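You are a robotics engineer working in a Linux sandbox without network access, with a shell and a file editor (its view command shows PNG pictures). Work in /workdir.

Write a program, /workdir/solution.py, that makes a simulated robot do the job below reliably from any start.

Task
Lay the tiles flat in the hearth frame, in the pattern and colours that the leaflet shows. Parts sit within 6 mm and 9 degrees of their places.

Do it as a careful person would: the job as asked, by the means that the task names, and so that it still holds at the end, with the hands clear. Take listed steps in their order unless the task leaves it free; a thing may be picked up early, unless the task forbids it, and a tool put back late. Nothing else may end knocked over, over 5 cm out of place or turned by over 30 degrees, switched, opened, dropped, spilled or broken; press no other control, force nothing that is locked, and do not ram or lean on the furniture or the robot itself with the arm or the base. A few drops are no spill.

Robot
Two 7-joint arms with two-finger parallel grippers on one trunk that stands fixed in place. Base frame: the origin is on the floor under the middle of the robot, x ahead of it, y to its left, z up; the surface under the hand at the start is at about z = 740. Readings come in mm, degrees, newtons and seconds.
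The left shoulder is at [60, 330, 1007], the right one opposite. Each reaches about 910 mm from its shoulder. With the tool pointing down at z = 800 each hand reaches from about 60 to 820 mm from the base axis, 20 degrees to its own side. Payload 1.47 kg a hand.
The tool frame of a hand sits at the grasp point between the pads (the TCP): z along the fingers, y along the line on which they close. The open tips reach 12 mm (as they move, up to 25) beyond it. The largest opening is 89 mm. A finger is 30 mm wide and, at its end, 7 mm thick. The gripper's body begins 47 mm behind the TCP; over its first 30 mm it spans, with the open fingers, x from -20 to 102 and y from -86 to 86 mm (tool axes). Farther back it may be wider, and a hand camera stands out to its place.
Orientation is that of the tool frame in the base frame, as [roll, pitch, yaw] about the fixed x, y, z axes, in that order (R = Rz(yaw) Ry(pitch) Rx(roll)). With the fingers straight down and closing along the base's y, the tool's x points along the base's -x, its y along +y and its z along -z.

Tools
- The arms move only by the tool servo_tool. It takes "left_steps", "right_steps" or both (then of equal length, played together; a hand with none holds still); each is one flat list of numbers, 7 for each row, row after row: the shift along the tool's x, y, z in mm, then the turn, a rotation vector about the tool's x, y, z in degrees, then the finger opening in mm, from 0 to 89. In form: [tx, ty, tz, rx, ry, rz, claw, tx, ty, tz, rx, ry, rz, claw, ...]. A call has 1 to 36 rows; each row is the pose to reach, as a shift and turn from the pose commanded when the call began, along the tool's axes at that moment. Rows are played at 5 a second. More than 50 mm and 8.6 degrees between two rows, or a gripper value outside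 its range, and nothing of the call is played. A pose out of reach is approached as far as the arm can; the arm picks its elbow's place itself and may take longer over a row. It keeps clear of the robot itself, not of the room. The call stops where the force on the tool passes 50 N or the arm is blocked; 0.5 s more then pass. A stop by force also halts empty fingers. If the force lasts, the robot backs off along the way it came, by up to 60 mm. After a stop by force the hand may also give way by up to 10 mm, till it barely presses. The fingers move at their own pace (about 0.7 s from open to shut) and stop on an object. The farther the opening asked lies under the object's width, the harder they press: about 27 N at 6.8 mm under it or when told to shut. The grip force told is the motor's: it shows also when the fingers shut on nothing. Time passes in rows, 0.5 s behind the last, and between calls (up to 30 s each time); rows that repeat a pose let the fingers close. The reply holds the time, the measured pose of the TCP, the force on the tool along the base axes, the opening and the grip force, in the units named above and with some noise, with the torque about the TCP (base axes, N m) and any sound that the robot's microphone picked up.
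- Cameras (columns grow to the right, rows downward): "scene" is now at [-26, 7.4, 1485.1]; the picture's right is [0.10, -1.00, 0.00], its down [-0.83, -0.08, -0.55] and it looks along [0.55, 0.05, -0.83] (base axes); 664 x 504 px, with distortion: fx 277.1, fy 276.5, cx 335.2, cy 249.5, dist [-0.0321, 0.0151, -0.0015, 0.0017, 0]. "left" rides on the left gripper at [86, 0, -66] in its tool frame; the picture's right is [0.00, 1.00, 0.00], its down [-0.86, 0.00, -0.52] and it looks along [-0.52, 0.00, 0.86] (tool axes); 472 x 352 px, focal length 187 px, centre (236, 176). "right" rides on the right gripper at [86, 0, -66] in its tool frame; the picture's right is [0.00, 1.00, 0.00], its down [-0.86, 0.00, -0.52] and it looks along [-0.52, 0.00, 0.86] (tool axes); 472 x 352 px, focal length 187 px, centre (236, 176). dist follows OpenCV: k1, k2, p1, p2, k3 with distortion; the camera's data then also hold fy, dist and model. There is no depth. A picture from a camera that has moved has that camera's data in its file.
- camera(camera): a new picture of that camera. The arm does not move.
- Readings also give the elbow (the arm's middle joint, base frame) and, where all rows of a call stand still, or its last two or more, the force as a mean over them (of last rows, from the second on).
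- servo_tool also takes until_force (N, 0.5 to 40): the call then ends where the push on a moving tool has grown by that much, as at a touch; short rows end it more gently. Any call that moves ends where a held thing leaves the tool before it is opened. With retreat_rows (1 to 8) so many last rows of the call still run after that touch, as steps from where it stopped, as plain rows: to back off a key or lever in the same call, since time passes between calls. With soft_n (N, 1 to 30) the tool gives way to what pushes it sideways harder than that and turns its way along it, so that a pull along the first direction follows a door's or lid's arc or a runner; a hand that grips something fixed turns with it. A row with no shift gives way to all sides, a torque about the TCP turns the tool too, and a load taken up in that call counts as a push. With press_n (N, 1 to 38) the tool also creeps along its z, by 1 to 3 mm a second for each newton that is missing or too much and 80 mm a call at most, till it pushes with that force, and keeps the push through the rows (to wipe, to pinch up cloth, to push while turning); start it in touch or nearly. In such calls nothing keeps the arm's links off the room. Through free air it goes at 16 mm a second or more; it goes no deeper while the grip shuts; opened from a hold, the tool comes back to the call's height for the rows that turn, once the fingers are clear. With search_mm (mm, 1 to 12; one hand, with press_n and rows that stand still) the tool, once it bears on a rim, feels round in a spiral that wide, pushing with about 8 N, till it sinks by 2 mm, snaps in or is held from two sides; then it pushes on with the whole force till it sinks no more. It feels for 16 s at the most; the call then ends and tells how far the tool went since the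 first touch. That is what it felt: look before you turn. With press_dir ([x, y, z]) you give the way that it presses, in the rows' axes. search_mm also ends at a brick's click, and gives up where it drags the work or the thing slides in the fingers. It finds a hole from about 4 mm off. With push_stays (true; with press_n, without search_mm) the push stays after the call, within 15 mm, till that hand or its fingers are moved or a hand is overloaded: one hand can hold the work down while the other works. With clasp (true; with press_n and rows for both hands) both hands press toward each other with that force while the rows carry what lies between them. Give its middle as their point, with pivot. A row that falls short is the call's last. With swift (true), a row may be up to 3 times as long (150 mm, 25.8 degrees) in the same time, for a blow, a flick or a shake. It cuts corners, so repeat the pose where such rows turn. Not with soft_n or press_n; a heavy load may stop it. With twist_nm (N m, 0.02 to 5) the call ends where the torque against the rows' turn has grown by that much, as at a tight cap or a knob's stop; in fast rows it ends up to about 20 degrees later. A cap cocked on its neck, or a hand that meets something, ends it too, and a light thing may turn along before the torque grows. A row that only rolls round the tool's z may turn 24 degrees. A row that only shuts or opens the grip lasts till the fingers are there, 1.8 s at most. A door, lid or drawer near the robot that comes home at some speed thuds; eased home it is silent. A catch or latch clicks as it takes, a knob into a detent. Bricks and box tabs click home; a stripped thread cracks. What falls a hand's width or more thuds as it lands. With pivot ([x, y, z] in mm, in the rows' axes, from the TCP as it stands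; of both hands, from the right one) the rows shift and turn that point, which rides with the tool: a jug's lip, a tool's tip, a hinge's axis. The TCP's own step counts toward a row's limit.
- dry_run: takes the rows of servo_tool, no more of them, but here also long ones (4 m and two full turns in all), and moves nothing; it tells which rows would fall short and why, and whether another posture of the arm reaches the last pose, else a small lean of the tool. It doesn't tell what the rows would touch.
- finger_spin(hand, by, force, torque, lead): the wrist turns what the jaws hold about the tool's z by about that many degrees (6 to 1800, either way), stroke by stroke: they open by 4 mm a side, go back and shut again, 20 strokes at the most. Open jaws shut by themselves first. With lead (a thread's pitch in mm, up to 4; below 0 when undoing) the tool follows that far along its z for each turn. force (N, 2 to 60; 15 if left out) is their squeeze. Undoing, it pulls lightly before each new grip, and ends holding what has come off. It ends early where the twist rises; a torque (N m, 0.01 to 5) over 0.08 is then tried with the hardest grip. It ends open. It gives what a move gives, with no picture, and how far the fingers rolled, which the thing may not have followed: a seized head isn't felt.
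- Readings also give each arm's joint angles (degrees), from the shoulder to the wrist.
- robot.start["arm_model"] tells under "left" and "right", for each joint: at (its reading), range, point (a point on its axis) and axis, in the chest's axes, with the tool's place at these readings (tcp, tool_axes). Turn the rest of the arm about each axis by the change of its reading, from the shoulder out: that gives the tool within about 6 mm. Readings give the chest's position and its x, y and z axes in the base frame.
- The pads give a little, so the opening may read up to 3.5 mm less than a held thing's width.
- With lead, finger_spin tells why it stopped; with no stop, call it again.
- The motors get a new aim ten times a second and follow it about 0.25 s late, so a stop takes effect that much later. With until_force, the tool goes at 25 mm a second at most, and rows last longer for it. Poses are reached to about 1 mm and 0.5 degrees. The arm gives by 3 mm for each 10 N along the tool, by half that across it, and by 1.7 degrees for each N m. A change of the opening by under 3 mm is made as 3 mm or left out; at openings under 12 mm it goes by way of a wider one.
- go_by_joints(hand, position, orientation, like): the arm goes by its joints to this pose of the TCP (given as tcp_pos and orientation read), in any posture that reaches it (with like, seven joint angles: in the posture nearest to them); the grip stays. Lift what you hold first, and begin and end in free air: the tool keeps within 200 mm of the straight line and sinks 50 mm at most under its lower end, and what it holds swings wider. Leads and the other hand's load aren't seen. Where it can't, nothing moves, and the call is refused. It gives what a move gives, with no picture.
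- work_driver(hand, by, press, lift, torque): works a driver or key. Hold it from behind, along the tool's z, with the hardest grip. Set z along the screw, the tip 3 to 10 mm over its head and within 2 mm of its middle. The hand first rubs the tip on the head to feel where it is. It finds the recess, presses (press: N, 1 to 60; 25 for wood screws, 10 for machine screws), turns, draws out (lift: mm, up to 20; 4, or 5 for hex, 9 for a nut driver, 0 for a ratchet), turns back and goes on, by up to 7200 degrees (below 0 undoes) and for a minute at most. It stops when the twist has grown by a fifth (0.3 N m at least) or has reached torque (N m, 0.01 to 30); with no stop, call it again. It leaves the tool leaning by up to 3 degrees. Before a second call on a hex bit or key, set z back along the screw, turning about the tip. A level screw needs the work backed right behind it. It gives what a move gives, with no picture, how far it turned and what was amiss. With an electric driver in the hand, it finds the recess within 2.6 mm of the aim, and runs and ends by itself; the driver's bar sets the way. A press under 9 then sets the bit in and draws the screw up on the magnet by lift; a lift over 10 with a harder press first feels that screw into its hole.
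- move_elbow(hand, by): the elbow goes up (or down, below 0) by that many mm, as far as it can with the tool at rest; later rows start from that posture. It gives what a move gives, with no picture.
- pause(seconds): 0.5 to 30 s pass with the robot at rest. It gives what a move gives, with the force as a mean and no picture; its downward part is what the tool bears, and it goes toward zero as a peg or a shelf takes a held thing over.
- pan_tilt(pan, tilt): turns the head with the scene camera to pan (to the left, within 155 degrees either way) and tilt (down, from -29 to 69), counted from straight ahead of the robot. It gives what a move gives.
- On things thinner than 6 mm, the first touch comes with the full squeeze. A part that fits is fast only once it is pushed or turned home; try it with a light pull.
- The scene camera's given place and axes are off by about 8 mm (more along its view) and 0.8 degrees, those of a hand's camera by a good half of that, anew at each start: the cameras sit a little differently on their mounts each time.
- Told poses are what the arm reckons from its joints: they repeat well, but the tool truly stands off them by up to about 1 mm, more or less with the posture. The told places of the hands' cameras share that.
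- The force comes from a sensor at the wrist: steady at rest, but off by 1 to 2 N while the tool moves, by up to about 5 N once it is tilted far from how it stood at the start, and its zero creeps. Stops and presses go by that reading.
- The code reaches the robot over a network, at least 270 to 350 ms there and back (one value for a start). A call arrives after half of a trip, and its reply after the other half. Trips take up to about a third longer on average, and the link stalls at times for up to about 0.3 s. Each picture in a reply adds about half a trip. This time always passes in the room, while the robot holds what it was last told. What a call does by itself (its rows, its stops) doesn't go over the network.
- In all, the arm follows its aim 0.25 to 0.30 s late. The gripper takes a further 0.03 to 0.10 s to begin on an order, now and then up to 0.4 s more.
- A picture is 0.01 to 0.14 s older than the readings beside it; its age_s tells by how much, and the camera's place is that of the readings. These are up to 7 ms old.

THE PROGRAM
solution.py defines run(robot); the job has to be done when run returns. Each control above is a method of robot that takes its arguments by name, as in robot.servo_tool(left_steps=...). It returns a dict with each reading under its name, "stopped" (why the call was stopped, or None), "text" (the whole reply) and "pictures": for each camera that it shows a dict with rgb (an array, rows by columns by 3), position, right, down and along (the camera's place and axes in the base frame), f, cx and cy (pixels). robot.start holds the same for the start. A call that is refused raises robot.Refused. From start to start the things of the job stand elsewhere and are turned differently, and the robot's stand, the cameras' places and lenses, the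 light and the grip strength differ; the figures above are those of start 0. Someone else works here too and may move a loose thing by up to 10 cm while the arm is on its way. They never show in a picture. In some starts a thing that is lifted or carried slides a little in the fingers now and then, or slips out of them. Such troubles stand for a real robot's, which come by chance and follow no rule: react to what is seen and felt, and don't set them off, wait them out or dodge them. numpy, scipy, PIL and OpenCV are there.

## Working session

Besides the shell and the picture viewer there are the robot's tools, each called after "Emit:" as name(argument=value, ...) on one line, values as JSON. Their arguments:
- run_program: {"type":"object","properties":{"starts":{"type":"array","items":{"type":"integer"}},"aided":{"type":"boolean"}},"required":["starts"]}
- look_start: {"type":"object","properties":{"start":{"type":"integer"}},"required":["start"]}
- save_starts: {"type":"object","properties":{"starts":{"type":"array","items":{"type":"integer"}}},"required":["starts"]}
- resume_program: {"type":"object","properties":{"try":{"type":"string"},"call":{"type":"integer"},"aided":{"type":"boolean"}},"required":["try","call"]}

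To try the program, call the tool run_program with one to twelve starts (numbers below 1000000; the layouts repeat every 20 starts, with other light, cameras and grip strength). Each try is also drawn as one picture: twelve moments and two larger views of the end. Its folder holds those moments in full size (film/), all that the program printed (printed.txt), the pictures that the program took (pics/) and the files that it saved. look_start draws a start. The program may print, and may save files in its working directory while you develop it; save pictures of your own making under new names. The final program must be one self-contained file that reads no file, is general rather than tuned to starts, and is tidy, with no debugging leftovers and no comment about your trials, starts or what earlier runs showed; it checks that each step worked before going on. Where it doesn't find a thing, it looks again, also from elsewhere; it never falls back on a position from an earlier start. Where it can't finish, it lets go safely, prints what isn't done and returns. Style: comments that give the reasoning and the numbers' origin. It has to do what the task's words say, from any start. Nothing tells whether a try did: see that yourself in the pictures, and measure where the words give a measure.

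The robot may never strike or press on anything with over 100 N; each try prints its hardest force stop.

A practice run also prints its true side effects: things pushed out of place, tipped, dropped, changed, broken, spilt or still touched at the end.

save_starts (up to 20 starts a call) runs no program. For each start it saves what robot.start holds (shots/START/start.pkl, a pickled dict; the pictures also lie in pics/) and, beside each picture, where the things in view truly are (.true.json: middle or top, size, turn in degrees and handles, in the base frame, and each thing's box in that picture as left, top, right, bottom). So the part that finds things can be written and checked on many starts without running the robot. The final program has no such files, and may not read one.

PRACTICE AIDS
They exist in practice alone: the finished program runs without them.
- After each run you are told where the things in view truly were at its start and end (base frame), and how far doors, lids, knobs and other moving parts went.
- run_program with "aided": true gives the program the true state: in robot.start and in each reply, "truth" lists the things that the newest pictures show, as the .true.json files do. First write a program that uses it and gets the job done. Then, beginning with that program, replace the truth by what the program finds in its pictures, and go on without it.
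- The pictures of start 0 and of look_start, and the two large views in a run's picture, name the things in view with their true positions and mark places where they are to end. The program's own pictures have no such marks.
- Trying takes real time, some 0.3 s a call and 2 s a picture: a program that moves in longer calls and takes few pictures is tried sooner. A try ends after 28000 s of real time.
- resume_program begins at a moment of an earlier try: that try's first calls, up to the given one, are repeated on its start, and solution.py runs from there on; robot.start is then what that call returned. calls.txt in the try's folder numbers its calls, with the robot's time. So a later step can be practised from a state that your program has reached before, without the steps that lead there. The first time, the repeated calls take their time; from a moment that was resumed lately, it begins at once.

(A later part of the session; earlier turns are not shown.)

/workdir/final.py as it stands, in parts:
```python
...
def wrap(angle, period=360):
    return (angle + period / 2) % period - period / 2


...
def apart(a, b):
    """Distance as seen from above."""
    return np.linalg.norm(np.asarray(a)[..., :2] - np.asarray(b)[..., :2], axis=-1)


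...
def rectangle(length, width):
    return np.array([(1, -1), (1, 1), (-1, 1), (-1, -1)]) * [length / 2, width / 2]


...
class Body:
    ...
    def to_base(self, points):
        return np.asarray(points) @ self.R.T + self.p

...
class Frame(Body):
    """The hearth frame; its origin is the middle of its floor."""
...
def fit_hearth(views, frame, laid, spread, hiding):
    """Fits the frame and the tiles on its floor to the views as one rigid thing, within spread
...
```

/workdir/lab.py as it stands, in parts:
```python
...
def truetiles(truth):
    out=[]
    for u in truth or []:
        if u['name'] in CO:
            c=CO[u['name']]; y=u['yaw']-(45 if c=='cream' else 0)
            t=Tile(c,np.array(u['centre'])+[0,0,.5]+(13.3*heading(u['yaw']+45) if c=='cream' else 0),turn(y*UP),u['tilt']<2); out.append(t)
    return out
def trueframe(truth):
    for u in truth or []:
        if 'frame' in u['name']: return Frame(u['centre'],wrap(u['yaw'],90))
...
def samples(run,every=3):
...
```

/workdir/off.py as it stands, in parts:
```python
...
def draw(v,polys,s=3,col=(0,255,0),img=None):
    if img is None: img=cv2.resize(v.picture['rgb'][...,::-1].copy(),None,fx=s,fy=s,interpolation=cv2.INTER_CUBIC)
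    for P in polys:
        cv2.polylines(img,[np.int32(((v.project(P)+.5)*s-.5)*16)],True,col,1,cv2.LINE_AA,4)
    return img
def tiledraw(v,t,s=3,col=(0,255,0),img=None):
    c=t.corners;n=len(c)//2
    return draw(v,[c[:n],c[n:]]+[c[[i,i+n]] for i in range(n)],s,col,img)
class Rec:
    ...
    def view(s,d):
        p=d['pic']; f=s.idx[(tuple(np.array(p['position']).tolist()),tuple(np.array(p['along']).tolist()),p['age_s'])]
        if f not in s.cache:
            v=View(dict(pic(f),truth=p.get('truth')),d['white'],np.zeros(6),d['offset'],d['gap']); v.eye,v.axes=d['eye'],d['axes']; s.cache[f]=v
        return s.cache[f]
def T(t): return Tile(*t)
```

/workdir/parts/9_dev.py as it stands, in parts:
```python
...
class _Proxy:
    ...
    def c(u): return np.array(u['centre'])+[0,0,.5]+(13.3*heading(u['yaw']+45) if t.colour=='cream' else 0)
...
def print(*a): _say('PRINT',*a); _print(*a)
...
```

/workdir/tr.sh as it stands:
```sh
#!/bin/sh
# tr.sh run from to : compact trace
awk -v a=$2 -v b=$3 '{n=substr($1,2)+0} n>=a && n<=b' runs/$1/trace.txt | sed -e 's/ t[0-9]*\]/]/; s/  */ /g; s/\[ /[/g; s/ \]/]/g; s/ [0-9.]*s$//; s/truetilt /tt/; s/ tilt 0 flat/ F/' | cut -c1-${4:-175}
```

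View /workdir/v/c.png

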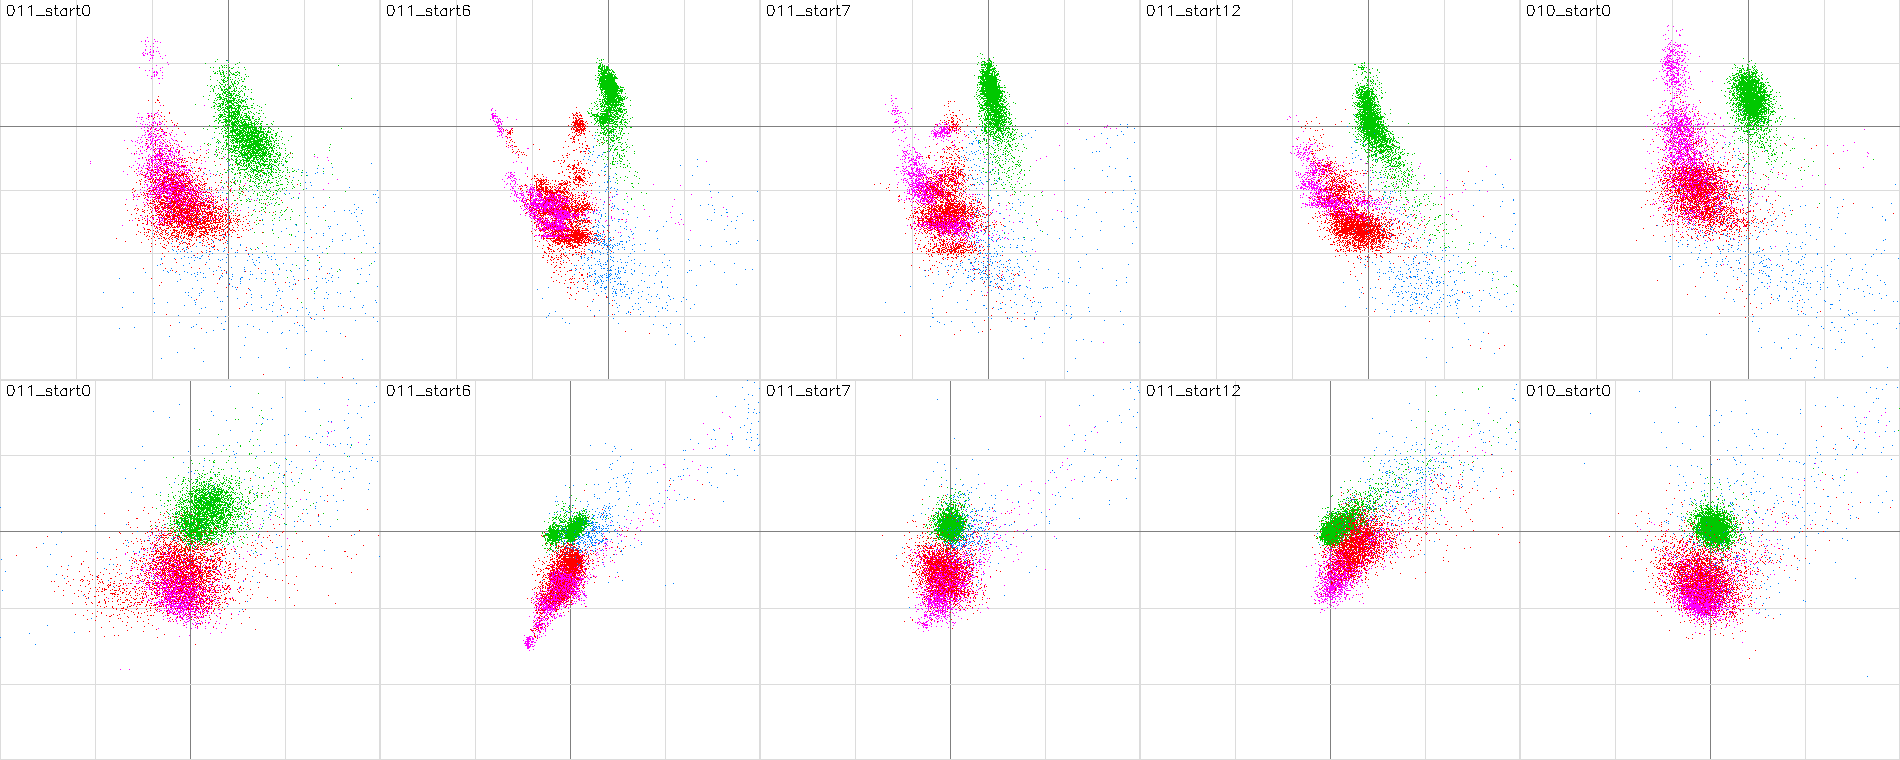

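```bash
cd /workdir && cat > lg.py <<'E'
import pickle,numpy as np
from scipy.optimize import minimize
from final import ramp
D=pickle.load(open('v/samples.pkl','rb'))
def pool(k): return np.vstack([S[k][np.random.randint(0,len(S[k]),3000)] for S in D.values() if k in S])
K=sorted({k for S in D.values() for k in S}); P={k:pool(k) for k in K}
for k in K: print(f'{k:14}',*[np.percentile(P[k][:,i],[3,50,97]).round(2) for i in range(3)])
fl=P['floor']; fl=np.vstack([fl]+[fl[fl[:,2]<-.2]]*4)
X=np.vstack([fl,P['black top in'],P['black top'],P['black side'][::2]])[:,:3]; y=np.r_[-np.ones(len(fl)),np.ones(len(X)-len(fl))]
X=np.c_[X,np.minimum(X[:,2]+.5,0),np.ones(len(X))]
w=minimize(lambda w:np.minimum(np.logaddexp(0,-y*(X@w)),5+.1*np.logaddexp(0,-y*(X@w))).mean(),np.zeros(5)).x; print(w,w/w[1],(np.sign(X@w)!=y).mean())
E
python3 lg.py
```

```text
black side     [-0.04  0.04  0.34] [-0.07  0.03  0.29] [-1.63 -1.03 -0.18]
black top      [-0.04 -0.01  0.05] [-0.11 -0.07 -0.  ] [-0.82 -0.52  0.41]
black top in   [-0.05 -0.    0.06] [-0.1  -0.05  0.01] [-0.99 -0.66 -0.05]
blue side      [-0.29 -0.07  0.33] [-0.57 -0.33  0.27] [-1.48 -0.68 -0.24]
blue top       [-0.3  -0.27 -0.2 ] [-0.55 -0.5  -0.43] [-0.3  -0.02  0.15]
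cream side     [0.07 0.1  0.22] [0.14 0.17 0.28] [-0.76  0.11  0.54]
cream top      [0.04 0.06 0.09] [0.12 0.16 0.19] [0.33 0.56 0.75]
cream top in   [0.06 0.08 0.11] [0.14 0.17 0.19] [0.23 0.47 0.6 ]
floor          [-0.02  0.    0.04] [-0.01  0.01  0.05] [-0.41  0.13  0.42]
green side     [-0.44 -0.18  0.28] [0.27 0.34 0.48] [-1.2  -0.87 -0.42]
green top      [-0.45 -0.42 -0.31] [0.22 0.31 0.35] [-0.39 -0.11  0.05]
rail           [0.17 0.32 0.41] [0.06 0.23 0.34] [-0.65 -0.24  0.18]
red side       [0.25 0.75 1.01] [0.06 0.23 0.37] [-1.36 -0.85 -0.24]
red top        [0.46 0.7  0.86] [0.03 0.11 0.2 ] [-0.74 -0.01  0.32]
red top in     [0.5  0.77 0.85] [0.03 0.15 0.21] [-0.39 -0.2   0.1 ]
[ 62.11154529 -86.45281839  -5.3009779   -9.86264792  -3.06466215] [-0.71844442  1.          0.06131643  0.11408128  0.03544896] 0.044122651783283416
```

```bash
cd /workdir && sed -i 's/^_REC=\[\]/np.set_printoptions(suppress=True)\n_REC=[]/' parts/9_dev.py; grep -n 'PRINT\|STOP' runs/011_start0/trace.txt | cut -c1-110 | head -14; n=$(grep -m1 'passed its limit' runs/011_start0/trace.txt | sed 's/\[\([0-9]*\).*/\1/'); ./tr.sh 011_start0 $((n-22)) $((n+8)) 200
```

```text
11:[45 t90] PRINT The leaflet shows a blue centre.
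80:[143 t289] PRINT Setback: the square sits askew in the fingers.
159:[285 t575] STOP stopped in row 13 (left hand): the force on the tool passed its limit at 50 N (the reading
160:[285 t575] PRINT Setback: the left arm stopped in row 13 (left hand): the force on the tool passed its lim
193:[323 t688] PRINT Setback: the left arm fell short of [601. 331. 824.].
221:[350 t778] STOP stopped in row 3 (left hand): the held thing left the tool; the commanded pose is now the 
222:[350 t778] PRINT Setback: the left arm stopped in row 3 (left hand): the held thing left the tool; the com
243:[377 t860] STOP stopped in row 18 (left hand): the force on the tool passed its limit at 50 N (the reading
244:[377 t860] PRINT Setback: the left arm stopped in row 18 (left hand): the force on the tool passed its lim
269:[412 t954] STOP stopped in row 3 (left hand): the force on the tool passed its limit at 50 N (the readings
270:[412 t954] PRINT Setback: the left arm stopped in row 3 (left hand): the force on the tool passed its limi
365:[596 t1314] PRINT Setback: the triangle sits askew in the fingers.
392:[634 t1405] PRINT Setback: the triangle sits askew in the fingers.
418:[675 t1504] STOP stopped in row 6 (right hand): the held thing left the tool; the commanded pose is now th
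[264] taken True gap 38.8 off [-0.1 -0.6 0.3]
[264] lay [0. 62.5] yaw 540
[266] hold [-0.1 0.7 -0.4] pitch 1.8 score 1.43 cert 1.15 gap 38.8 | err [0.5 0.6 0.4] -0.2 tt0
[266] hearth 1 8 moved [0.7 -1.9] -0.2 fit 0.92
[268] feel False [0.9 0.2 0.3]
[275] hearth 2 8 moved [0. 0.5] -0.0 fit 0.92
[275] locate 2 red [489.7 53. 771.5] yaw -0.7 F ov [0.93 0.94] cert 1.25 flat 1.65 free +0.11 (tilt 1 dz 2.1) | err [-0.3 1. 0.] 0.3 tt0
[275] SEAT red [-2.4 -0.6] [2.5 0.]
[275] DRAG red [489.7 53. 771.5] yaw -0.7 F [2.4 0.6] 0.0
[277] feel True [0.2 -0.3 15.5] F [0. -0.2 0.8] T [0.04 0. 0.]
[284] hearth 2 8 moved [0.6 0.] 0.4 fit 0.87
[284] locate 2 red [490.8 53. 771.5] yaw 179.2 F ov [0.94 0.94] cert 1.28 flat 1.65 free +0.07 (tilt 0 dz 1.9) | err [0.8 2. 0.] 0.2 tt0
[284] SEAT red [-1.5 -0.6] [1.6 0.5]
[284] HANDLE red [619.4 269.8 758.5] yaw -72.9 F 1
[285] STOP stopped in row 13 (left hand): the force on the tool passed its limit at 50 N (the readings are from after the stop); the commanded pose is now the me
[285] PRINT Setback: the left arm stopped in row 13 (left hand): the force on the tool passed its limit at 50 N (the readings are from after the stop); the commanded pose is now the measured one.
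[287] SURVEY
```

View /workdir/runs/011_start0/film.png

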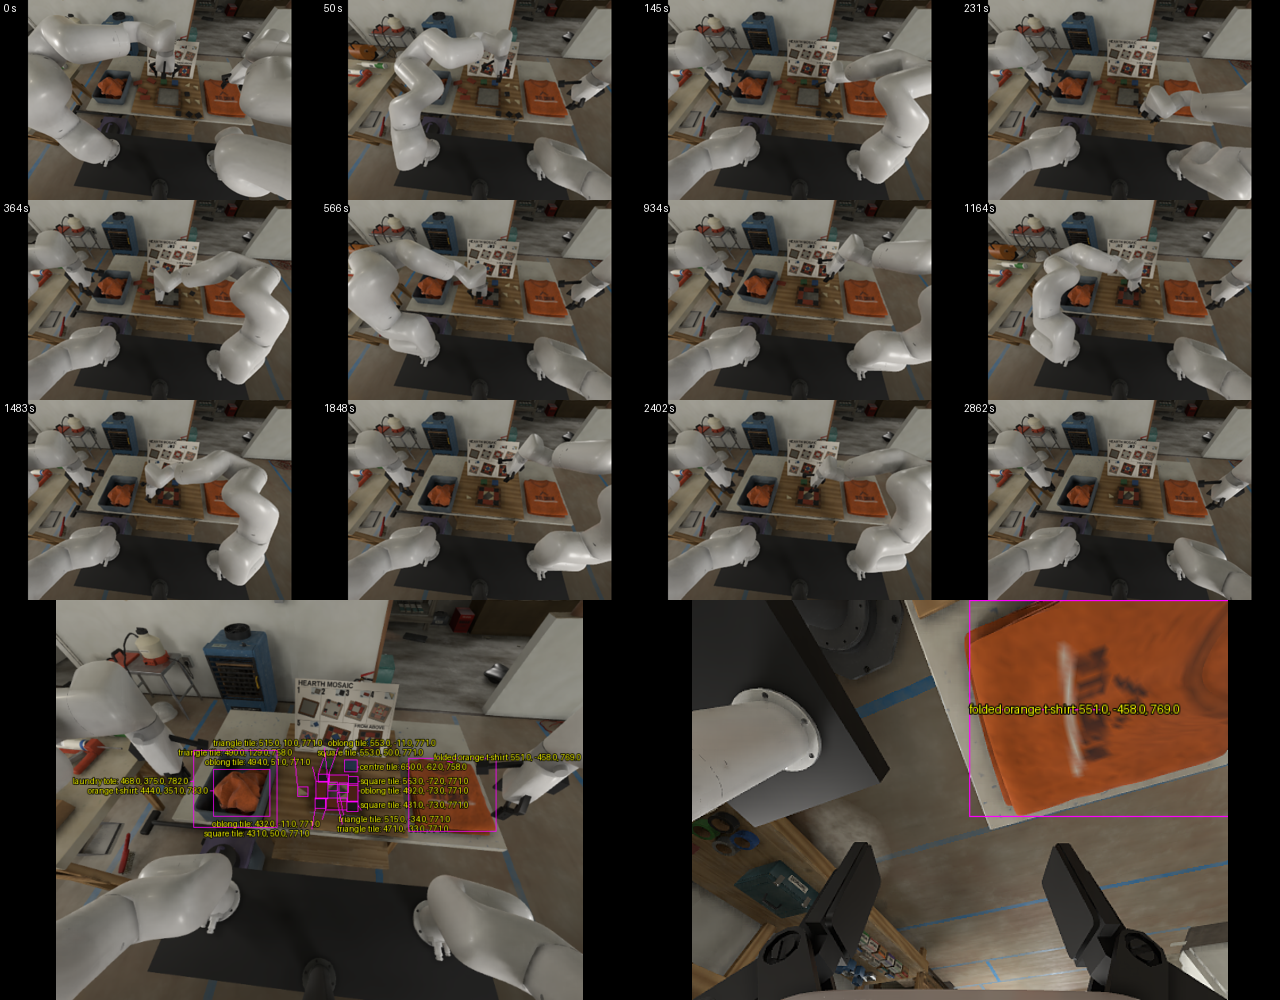

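```bash
cd /workdir && cat > h1.py <<'E'
from off import *
from lab import truetiles
import sys
R=Rec(sys.argv[1]); H=[r for r in R.rec if r['kind']=='hold' and r['tile'][0]==sys.argv[2]]; print([r['n'] for r in H])
ims=[]
for r in H[:12] if len(sys.argv)<4 else [r for r in H if str(r['n']) in sys.argv[3:]]:
    v=R.view(r['views'][0]); t=T(r['tile']); im=tiledraw(v,t,3,(0,255,255))
    u=[u for u in v.picture['truth'] if apart(u['centre'],t.p)<35 and u['centre'][2]>785]; tt=truetiles(u)
    print(r['n'],[(((x.p-t.p)@r['arm'][1]).round(1),round(wrap(x.yaw-t.yaw,t.shape.period)),y['tilt']) for x,y in zip(tt,u)])
    ims.append(np.uint8(255*(im[450:830,520:900]/255)**.7))
while len(ims)%4: ims.append(ims[0]*0)
cv2.imwrite('v/c.png',np.vstack([np.hstack(ims[i:i+4]) for i in range(0,len(ims),4)]))
E
python3 h1.py 011_start0 cream; ./tr.sh 011_start0 500 1300 | grep 'hold\|taken\|PRINT' | cut -c1-130 | head -50
```

```text
[513, 539, 568, 596, 634, 753, 795, 871, 913, 1042, 1091]
513 [(array([ 1.4, -0.5, -0.4]), 0, 0)]
539 [(array([0.5, 1.9, 0. ]), -1, 0)]
568 [(array([-1.7, -0.2, -0.4]), 0, 1)]
596 [(array([-0.5,  0.6, -0.1]), -1, 0)]
634 [(array([-0.1,  0.5, -0.4]), 0, 1)]
753 [(array([-1.1,  0.3, -0.9]), 1, 1)]
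795 [(array([-1. ,  0.9, -0.2]), 0, 0)]
871 [(array([-1.3, -0.8, -0.6]), -1, 0)]
913 [(array([-1.3,  0.1, -0.7]), 0, 0)]
1042 [(array([-1.1,  0.7, -0.9]), 1, 1)]
1091 [(array([-0.5,  0.2, -0.9]), 0, 0)]
[511] taken True gap 27.6 off [-0.3 -0.2 -0.4]
[513] hold [-1.3 0.5 -0.3] pitch 2.6 score 1.24 cert 1.04 gap 27.6 | err [1.2 2.7 -0.1] -0.1 tt0
[537] taken True gap 27.6 off [0.4 0.3 0.]
[539] hold [-0.9 -0.5 -0.5] pitch 1.8 score 1.19 cert 1.07 gap 27.6 | err [0.7 2.6 0.5] 0.7 tt0
[566] taken True gap 27.6 off [-0.8 -0.2 0.]
[568] hold [-1.3 0. -0.7] pitch 0.9 score 1.24 cert 1.02 gap 27.6 | err [-0.1 0.4 0.3] -0.3 tt1
[594] taken True gap 27.6 off [0.4 0.1 0.1]
[596] PRINT Setback: the triangle sits askew in the fingers.
[632] taken True gap 27.6 off [-0.2 -0. 0.3]
[634] PRINT Setback: the triangle sits askew in the fingers.
[674] taken True gap 27.6 off [-0.3 0.4 0.2]
[675] PRINT Setback: the tile slipped out of the fingers.
[735] taken False gap 27.6 off [-0. -0.1 -0.6]
[751] taken True gap 27.6 off [0.2 0.3 0.3]
[753] PRINT Setback: the triangle sits askew in the fingers.
[793] taken True gap 27.6 off [-0.5 -0.6 0.7]
[795] PRINT Setback: the triangle sits askew in the fingers.
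[835] taken False gap 27.6 off [0.3 0.1 0.1]
[851] taken False gap 27.6 off [0. -0.3 0.1]
[869] taken True gap 27.6 off [0.2 0.1 0.7]
[871] PRINT Setback: the triangle sits askew in the fingers.
[911] taken True gap 27.6 off [0.3 -0.1 -0.7]
[913] PRINT Setback: the triangle sits askew in the fingers.
[975] PRINT Setback: the fingers missed the triangle.
[1022] taken False gap 27.6 off [0.4 -0.6 0.2]
[1040] taken True gap 27.6 off [0.1 0.1 0.1]
[1042] PRINT Setback: the triangle sits askew in the fingers.
[1089] taken True gap 27.6 off [-0. 0.6 0.4]
[1091] PRINT Setback: the triangle sits askew in the fingers.
[1129] taken True gap 27.6 off [0.4 -0.3 0.]
[1130] PRINT Setback: the tile slipped out of the fingers.
[1164] taken False gap 13.2 off [-0.3 -0.1 -0.2]
[1210] PRINT Setback: a square is not where it was.
[1242] PRINT Setback: the fingers missed the triangle.
[1248] PRINT Not done: missing or out of place: triangle, blue centre.
```

View /workdir/v/c.png

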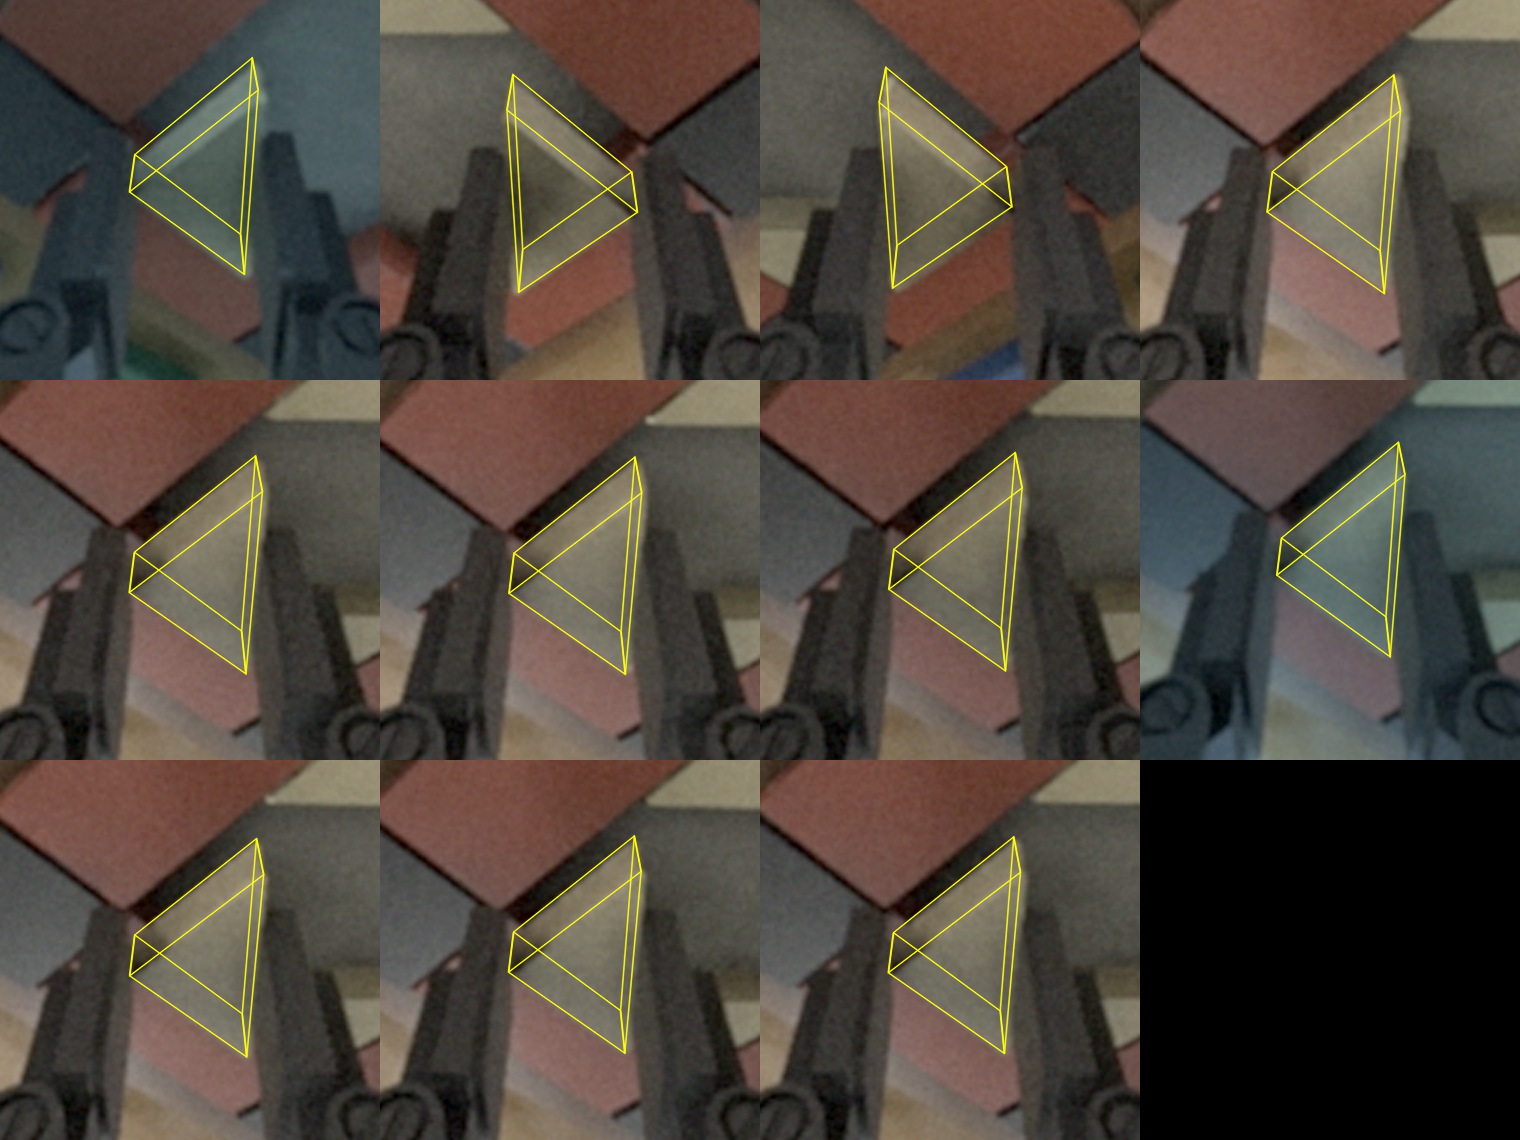

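```bash
cd /workdir && grep 'PRINT' runs/011_start12/trace.txt | cut -c1-80 | head -8; ./tr.sh 011_start12 56 420 | grep -v 'locate 5\|hearth 5\|SURVEY' | grep -B7 -A1 'PRINT Setback: the fingers missed\|no room\|oblong is not' | cut -c1-170; echo; ./tr.sh 011_start12 56 420 | grep 'SEAT\|DRAG\|hold' | cut -c1-120
```

```text
[45 t92] PRINT The leaflet shows a blue centre.
[117 t249] PRINT Setback: the fingers missed the square.
[252 t514] PRINT Setback: the laid tiles leave no room for the next.
[347 t732] PRINT Setback: a oblong is not where it was.
[372 t821] PRINT Setback: the left arm fell short of [539. 328. 825.].
[397 t904] PRINT Setback: the left arm fell short of [539. 329. 824.].
[419 t956] PRINT Setback: no loose square is in sight.
[448 t1060] PRINT Setback: the left arm stopped in row 15 (left hand): the force
[100] feel True [0.1 -0. 15.8] F [0.5 -0.1 0.7] T [-0.01 0.08 -0.01]
[107] hearth 2 8 moved [1.7 1.8] 0.5 fit 0.89
[107] locate 2 black [600.9 -72.8 771.5] yaw 89.9 F ov [0.96 0.77] cert 0.95 flat 1.48 free +0.05 (tilt 3 dz 2.1) | err [-0.1 -1.8 0.] -0.1 tt0
[107] SEAT black [-0.9 -0.7] [1.1 0.1]
[107] HANDLE black [728.2 -189.4 758.5] yaw -27.7 F 2
[111] locate 2 black [727.3 -189.3 758.5] yaw -118.5 F ov [0.88 0.79] cert 0.93 flat 1.37 free +0.02 (tilt 2 dz -1.0) | err [-0.7 -1.3 0.] 0.5 tt0
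[111] take right cost 4 [727.3 -189.3 783.7] yaw 241 twist -130 [0. -0.] w 39.0 open 51 depth 5.5 True
[117] PRINT Setback: the fingers missed the square.
[129] survey done 14
--
[241] lay [62.5 0.] yaw 269
[243] hold [-0.9 0.7 0.1] pitch 1.1 score 1.04 cert 1.01 gap 38.7 | err [-0.6 -0.9 -0.2] 0.2 tt0
[243] hearth 1 8 moved [-2. 0.2] 1.2 fit 0.61
[245] feel False [0. -0.2 0.3]
[252] hearth 2 8 moved [0.1 -0.1] -0.1 fit 0.62
[252] locate 2 red [601.6 -10.4 771.5] yaw -89.7 F ov [0.93 0.96] cert 1.18 flat 1.58 free +0.09 (tilt 1 dz 2.2) | err [-0.4 -1.4 0.] -0.7 tt0
[252] SEAT red [-0.7 -0.4] [0.8 0.2]
[252] PRINT Setback: the laid tiles leave no room for the next.
[264] survey done 14
--
[332] feel False [-0.1 -0.2 -0.1]
[339] hearth 2 8 moved [-0. -0.6] 0.6 fit 0.89
[339] locate 2 red [542.5 49.6 771.5] yaw -179.9 F ov [0.92 0.94] cert 1.20 flat 1.62 free +0.11 (tilt 1 dz 2.0) | err [-0.5 -1.4 0.] 0.1 tt0
[339] SEAT red [1.4 -0.7] [1.5 0.6]
[339] HANDLE red [536.7 273.1 758.5] yaw 151.2 F 1
[343] locate 2 red [536.7 269.9 758.5] yaw -30.7 F ov [0.95 0.36] cert 0.40 flat 0.89 free +0.06 (tilt 13 dz -3.0) | err [-0.3 -3.1 3.] 0.3 tt14
[347] locate 4 red [537.9 263. 759.9] yaw 0.4 tilt 42 ODD ov [0.56 0.73 0.79 0.96] cert 0.55 flat 0.81 free +0.15 (tilt 42 dz 1.4) | err [-1.1 1. 0.4] -0.6 tt48
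[347] PRINT Setback: a oblong is not where it was.
[361] survey done 14

[67] hold [-2.6 0.3 0.4] pitch 2.7 score 1.41 cert 1.3 gap 39.3 | err [-2.1 -0.9 -0.8] 0.6 tt0
[78] SEAT black [1.9 0.1] [1.9 1.]
[88] hold [-3.4 -1.3 0.6] pitch 2.3 score 1.45 cert 1.41 gap 38.7 | err [-1.1 -3.4 -1.] -0.1 tt1
[98] SEAT black [0.1 2.5] [2.5 0.4]
[98] DRAG black [599.7 -72. 771.5] yaw 179.8 F [-0.1 -2.5] -0.4
[107] SEAT black [-0.9 -0.7] [1.1 0.1]
[137] DRAG black [478.7 -72.3 771.5] yaw 0.3 F [-1.8 -1.8] -0.4
[146] SEAT black [1.6 -0.] [1.6 0.4]
[146] DRAG black [601.2 -71.6 771.5] yaw -91.1 F [1.9 -1.5] 0.6
[155] SEAT black [-2.7 0.1] [2.7 0.4]
[165] hold [-3.2 -0.6 0.5] pitch 0.3 score 1.17 cert 1.12 gap 38.7 | err [1. 0.9 -0.6] 0.3 tt1
[174] SEAT black [-3.4 -2.5] [4.2 1.]
[174] DRAG black [597.7 48.8 771.5] yaw 1.0 F [3.4 2.5] -1.0
[183] SEAT black [-2.7 -1.7] [3.2 0.3]
[183] DRAG black [599.2 49.9 771.5] yaw 91.3 F [2.7 1.8] -0.3
[192] SEAT black [-2.9 0.1] [2.9 1.2]
[203] hold [-2.5 -1. 0.5] pitch 2.9 score 1.14 cert 1.11 gap 39.3 | err [-1.7 -0.3 -1.2] -0.0 tt0
[212] SEAT black [1.9 -0.8] [2. 0.4]
[222] hold [0.1 1.1 -0.1] pitch 2.0 score 1.03 cert 1.06 gap 38.7 | err [-0.6 -0.5 -0.7] -0.2 tt0
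[233] SEAT red [0.4 -1.8] [1.8 0.8]
[243] hold [-0.9 0.7 0.1] pitch 1.1 score 1.04 cert 1.01 gap 38.7 | err [-0.6 -0.9 -0.2] 0.2 tt0
[252] SEAT red [-0.7 -0.4] [0.8 0.2]
[272] DRAG black [598.9 50.3 771.5] yaw -88.8 F [4.3 1.] -1.1
[281] SEAT black [-4.1 -2.1] [4.5 1.3]
[281] DRAG black [598. 49.2 771.5] yaw -88.3 F [4. 2.1] -1.3
[290] SEAT black [-0.7 -1.6] [1.7 0.4]
[290] DRAG black [476.9 48.9 771.5] yaw 0.2 F [0.5 2.2] -0.1
[299] SEAT black [2.9 0.6] [2.9 0.8]
[299] DRAG black [482. 51.2 771.5] yaw -90.4 F [-2.9 -0.6] 0.8
[308] SEAT black [2. -1.4] [2.4 0.6]
[308] DRAG black [602.9 -72. 771.5] yaw -89.9 F [2.4 -1.4] 0.4
[317] SEAT black [-0.8 0.9] [1.2 0.2]
[330] hold [0. 1.2 0.1] pitch 1.3 score 1.34 cert 1.1 gap 38.7 | err [-1.2 -0.6 0.] -0.6 tt0
[339] SEAT red [1.4 -0.7] [1.5 0.6]
```

```bash
cd /workdir && ./tr.sh 011_start7 56 330 | grep -v 'hearth 5\|SURVEY\|survey done' | awk '!/locate 5/ || / black / && !/cert 0.[0-4]/' | cut -c1-165 | head -90
```

```text
[59] locate 2 black [537.4 -77.8 758.5] yaw -10.2 F ov [0.96 0.86] cert 1.21 flat 1.62 free +0.00 (tilt 2 dz 0.1) | err [-0.6 -0.8 0.] -0.2 tt0
[59] take left cost 0 [537.4 -77.8 783.7] yaw 80 twist 120 [-0. -0.] w 39.0 open 51 depth 5.5 True
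[63] taken True gap 39.3 off [-0.7 -0.3 0.4]
[63] lay [62.5 -62.5] yaw 90
[65] hold [-3.5 -0.7 0.5] pitch 1.3 score 1.52 cert 1.56 gap 39.3 | err [-2.2 -3.8 -0.7] 1.0 tt1
[65] hearth 1 8 moved [-1.9 -1.] -0.4 fit 0.90
[67] feel False [-0.2 0.3 0.]
[74] hearth 2 8 moved [0.5 0.3] 0.2 fit 0.94
[74] locate 2 black [551.2 27.8 771.5] yaw 89.8 F ov [0.97 0.92] cert 1.21 flat 1.65 free +0.03 (tilt 4 dz 1.6) | err [-0.8 -1.2 0.] -0.2 tt0
[74] SEAT black [0.6 2.3] [2.4 0.1]
[74] DRAG black [551.2 27.8 771.5] yaw 89.8 F [-0.6 -2.3] 0.1
[76] feel True [0.4 -0.5 15.6] F [0.6 -0.2 0.4] T [0.03 0.05 0.01]
[83] hearth 2 8 moved [-0.4 0.1] 0.1 fit 0.93
[83] locate 2 black [551.4 28. 771.5] yaw 0.1 F ov [0.97 0.9] cert 1.14 flat 1.62 free +0.03 (tilt 2 dz 1.4) | err [-0.6 -1. 0.] 0.1 tt0
[83] SEAT black [1.1 2.3] [2.5 0.1]
[83] DRAG black [551.4 28. 771.5] yaw 0.1 F [-1.1 -2.3] -0.1
[85] feel True [-0.3 -0.3 15.8] F [0. 0.4 0.7] T [-0.01 0.02 0.01]
[92] hearth 2 8 moved [1.4 0.4] -0.5 fit 0.92
[92] locate 2 black [552.3 27.2 771.5] yaw -0.3 F ov [0.97 0.8] cert 1.16 flat 1.60 free +0.03 (tilt 6 dz 0.0) | err [0.3 -0.8 0.] -0.3 tt0
[92] SEAT black [1. 1.6] [1.9 0.2]
[92] HANDLE black [402.1 -124.8 758.5] yaw 177.5 F 3
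[96] locate 2 black [402.2 -123.9 758.5] yaw 177.8 F ov [0.95 0.88] cert 1.20 flat 1.63 free +0.02 (tilt 1 dz 0.6) | err [-0.8 -0.9 0.] -0.2 tt0
[96] take left cost 1 [402.2 -123.9 783.7] yaw 88 twist 141 [-0. -0.] w 39.0 open 51 depth 5.5 True
[100] taken True gap 39.3 off [0.2 -0.6 0.3]
[100] lay [-62.5 -62.5] yaw 89
[102] hold [-2.8 0.1 0.3] pitch 1.5 score 1.54 cert 1.56 gap 38.9 | err [-1.9 -3.8 -0.8] 0.3 tt0
[102] hearth 1 8 moved [2. -1.8] 0.8 fit 0.95
[104] feel False [0. -0.1 0.5]
[111] hearth 2 8 moved [-0.1 1.2] -0.3 fit 0.97
[111] locate 2 black [430.6 27. 771.5] yaw -180.0 F ov [0.94 0.92] cert 1.12 flat 1.62 free +0.06 (tilt 4 dz 2.1) | err [-0.4 -1. 0.] 0.0 tt0
[111] SEAT black [1.9 1.5] [2.4 0.]
[111] DRAG black [430.6 27. 771.5] yaw -180.0 F [-1.9 -1.5] 0.0
[113] feel True [0.9 -0.3 15.7] F [0. -0.6 0.7] T [0.1 0.01 0.]
[120] hearth 2 8 moved [0. 1.6] -0.3 fit 0.94
[120] locate 2 black [431.3 26.3 771.5] yaw -0.0 F ov [0.93 0.93] cert 1.16 flat 1.67 free +0.08 (tilt 3 dz 2.4) | err [0.3 -1.7 0.] -0.0 tt0
[120] SEAT black [2.9 -1.] [3.1 0.2]
[120] DRAG black [431.3 26.3 771.5] yaw -0.0 F [-2.9 1.] -0.2
[122] feel True [-0. -0.1 15.6] F [0.3 0.1 0.6] T [-0.02 0.01 0.01]
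[129] hearth 2 8 moved [-1.6 -2.3] 0.2 fit 0.95
[129] locate 2 black [431.3 26.2 771.5] yaw -0.3 F ov [0.94 0.94] cert 1.21 flat 1.69 free +0.06 (tilt 2 dz 1.6) | err [0.3 -0.8 0.] -0.3 tt0
[129] SEAT black [4.4 1.3] [4.6 0.2]
[129] HANDLE black [346.2 -66.1 758.5] yaw -155.2 F 2
[133] locate 2 black [348.9 -65.1 758.5] yaw -154.3 F ov [0.87 0.73] cert 0.99 flat 1.61 free +0.05 (tilt 2 dz 2.1) | err [-0.1 -1.1 0.] -0.3 tt0
[133] take left cost 3 [348.9 -65.1 783.7] yaw 26 twist 80 [-0. -0.] w 39.0 open 51 depth 5.5 True
[137] taken True gap 38.9 off [0.1 -0.1 0.2]
[137] lay [-62.5 62.5] yaw 360
[138] STOP stopped in row 6 (left hand): the held thing left the tool; the commanded pose is now the measured one
[138] PRINT Setback: the tile slipped out of the fingers.
[150] locate 5 black [648.9 373.3 771.5] yaw 87.7 F ov [0.82] cert 0.56 flat 0.54 free +0.08 (tilt 26 dz -4.2) | err [96.9 345.3 0.] -2.3 tt0
[150] locate 5 black [363.1 4.7 758.5] yaw 20.9 F ov [0.82 0.87] cert 0.96 flat 1.15 free +0.04 (tilt 11 dz 2.4) | err [-1.9 -1.3 0.] 0.9 tt0
[150] REVIEW 2
[158] hearth 4 15 moved [-0.1 -0.2] 0.2 fit 0.96
[158] locate 4 black [429.3 25.8 771.5] yaw -0.2 F ov [0.81 0.79 0.85 0.94] cert 0.89 flat 1.48 free +0.04 (tilt 5 dz 3.0) | err [-1.7 -1.2 0.] -0.2 tt0
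[158] locate 4 black [552.5 26.6 771.5] yaw -0.2 F ov [0.84 0.92 0.94 0.88] cert 0.88 flat 1.32 free +0.14 (tilt 5 dz 2.9) | err [0.5 -1.4 0.] -0.2 tt0
[158] HANDLE black [363.1 4.7 758.5] yaw 20.9 F 2
[162] locate 2 black [364.9 5.4 758.5] yaw 110.4 F ov [0.97 0.79] cert 1.09 flat 1.57 free +0.04 (tilt 1 dz 2.3) | err [-0.1 -0.6 0.] 0.4 tt0
[162] take left cost 0 [364.9 5.4 783.7] yaw 20 twist 67 [-0. -0.] w 39.0 open 51 depth 5.5 True
[166] taken True gap 38.9 off [-0.1 -0.3 -0.]
[166] lay [-62.5 62.5] yaw -0
[168] hold [-1.6 -0.5 0.1] pitch 2.6 score 1.40 cert 1.24 gap 38.9 | err [-2.4 1. -0.7] 0.3 tt0
[168] hearth 1 8 moved [-0. -1.2] 1.1 fit 0.93
[170] feel False [0.2 -0.1 0.4]
[177] hearth 2 8 moved [0.4 0.6] -0.8 fit 0.97
[177] locate 2 black [429.3 145.7 771.5] yaw -178.7 F ov [0.8 0.83] cert 0.90 flat 1.61 free +0.05 (tilt 10 dz 6.2) | err [0.3 -1.3 0.] 0.3 tt0
[177] SEAT black [2.2 -3.6] [4.3 1.]
[177] DRAG black [429.3 145.7 771.5] yaw -178.7 F [-2.2 3.6] -1.0
[179] feel True [-0. 0.4 15.6] F [0.1 0.5 0.5] T [0. 0.04 0.]
[186] hearth 2 8 moved [-0.4 -0.6] 0.7 fit 0.96
[186] locate 2 black [429. 146. 771.5] yaw 91.2 F ov [0.79 0.83] cert 0.96 flat 1.65 free +0.07 (tilt 1 dz 2.2) | err [0. -1. 0.] 0.2 tt0
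[186] SEAT black [3.2 -2.1] [3.8 0.2]
[186] DRAG black [429. 146. 771.5] yaw 91.2 F [-3.2 2.] -0.2
[188] feel True [0.5 0. 15.7] F [0.3 -0.8 1.] T [0.08 0.08 -0.01]
[195] hearth 2 8 moved [2.8 0.5] -1.2 fit 0.96
[195] locate 2 black [428.6 146.5 771.5] yaw 1.3 F ov [0.86 0.8] cert 1.13 flat 1.67 free +0.10 (tilt 2 dz 2.2) | err [-0.4 -0.5 0.] 0.3 tt0
[195] SEAT black [-1.3 -3.3] [3.6 1.4]
[195] HANDLE black [534.9 -140.1 758.5] yaw -91.9 F 1
[200] locate 2 black [533.8 -139.7 758.5] yaw -1.7 F ov [0.94 0.85] cert 1.11 flat 1.55 free +0.01 (tilt 1 dz 0.6) | err [-1.2 -1.7 0.] 0.3 tt0
[200] take left cost 8 [533.8 -139.7 783.7] yaw 178 twist -137 [-0. -0.] w 39.0 open 51 depth 5.5 True
[204] taken True gap 39.3 off [0.6 -0.1 -0.3]
[204] lay [62.5 62.5] yaw 270
[205] STOP stopped in row 5 (left hand): the held thing left the tool; the commanded pose is now the measured one
[205] PRINT Setback: the tile slipped out of the fingers.
[217] locate 5 black [428.2 145.2 771.5] yaw -88.6 F ov [0.78 0.83 0.84 0.25] cert 0.75 flat 1.19 free +0.05 (tilt 1 dz 1.7) | err [-0.8 -1.8 0.] 0.4 tt0
[217] locate 5 black [534.4 -136.4 758.5] yaw 3.3 F ov [0.84 0.87] cert 1.10 flat 1.39 free +0.05 (tilt 8 dz 1.3) | err [-0.6 -1.4 0.] 0.3 tt0
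[217] REVIEW 3
[225] hearth 4 15 moved [-0.7 -0.3] 0.0 fit 0.91
[225] locate 4 black [427.7 140. 771.5] yaw 3.2 F ov [0.8 0.68 0.3] cert 0.39 flat 0.96 free +0.05 (tilt 4 dz 1.4) | err [-1.3 -7. 0.] 2.2 tt0
[225] PRINT Setback: a square is not where it was.
[239] locate 5 black [428.3 145.4 771.5] yaw -88.7 F ov [0.85 0.85 0.23] cert 0.59 flat 1.05 free +0.04 (tilt 4 dz 1.5) | err [-0.7 -1.6 0.] 0.3 tt0
[239] locate 5 black [658.7 378.8 758.5] yaw -99.1 F ov [0.84] cert 0.51 flat 0.67 free +0.09 (tilt 19 dz 0.0) | err [229.7 231.8 -13.] -10.1 tt0
```

```bash
cd /workdir && cat > he1.py <<'E'
from off import *
from lab import trueframe
import sys,final
R=Rec(sys.argv[1]); H=[r for r in R.rec if r['kind']=='hearth' and str(r['n']) in sys.argv[2:]]
ims=[]
for r in H:
    V=[R.view(d) for d in r['views']]; fr=Frame(*r['frame']); laid=[T(t) for t in r['laid']]; hid=[T(t) for t in r['hiding']]
    out=[fit_hearth(V,fr,laid,r['spread'],hid)[0] for _ in range(4)]; tf=trueframe(V[0].picture['truth'])
    print(r['n'],'prior',(fr.p-tf.p)[:2].round(1),[((o.p-tf.p)[:2].round(1).tolist(),round(o.yaw,1)) for o in out])
    for v in V:
        f=out[0]; im=draw(v,[f.to_base(np.c_[rectangle(2*a,2*a),[z]*4]) for a,z in((83,6),(83,0),(98,6),(98,-13))],2)
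        G=v.gradients; m=np.sqrt(G[...,0]+G[...,2]); g=cv2.cvtColor(cv2.resize(np.uint8(np.clip(m*120,0,255)),None,fx=2,fy=2),cv2.COLOR_GRAY2BGR)
        ims.append(np.hstack([np.uint8(255*(im/255)**.7),g])[:600])
cv2.imwrite('v/c.png',np.vstack(ims[:2]))
E
python3 he1.py 011_start7 65 74 102 120 129
```

```text
65 prior [-0.3 -1.1] [([-2.2, -2.2], -0.4), ([-2.2, -2.1], -0.4), ([-2.2, -2.2], -0.3), ([-2.2, -2.2], -0.4)]
74 prior [-2.2 -2.1] [([-1.9, -1.8], -0.1), ([-1.7, -1.8], -0.2), ([-1.7, -1.8], -0.2), ([-1.9, -1.8], -0.0)]
102 prior [-0.7 -1.3] [([1.3, -3.2], 0.3), ([2.1, -3.0], -0.1), ([1.2, -3.2], 0.3), ([1.2, -3.2], 0.3)]
120 prior [ 1.1 -1. ] [([1.2, 0.6], -0.3), ([1.1, 0.6], -0.3), ([1.2, 0.6], -0.3), ([1.1, 0.6], -0.2)]
129 prior [0.1 0.6] [([-1.4, -1.7], -0.1), ([-1.5, -1.7], -0.1), ([-1.5, -1.7], -0.1), ([-1.5, -1.7], -0.1)]
```

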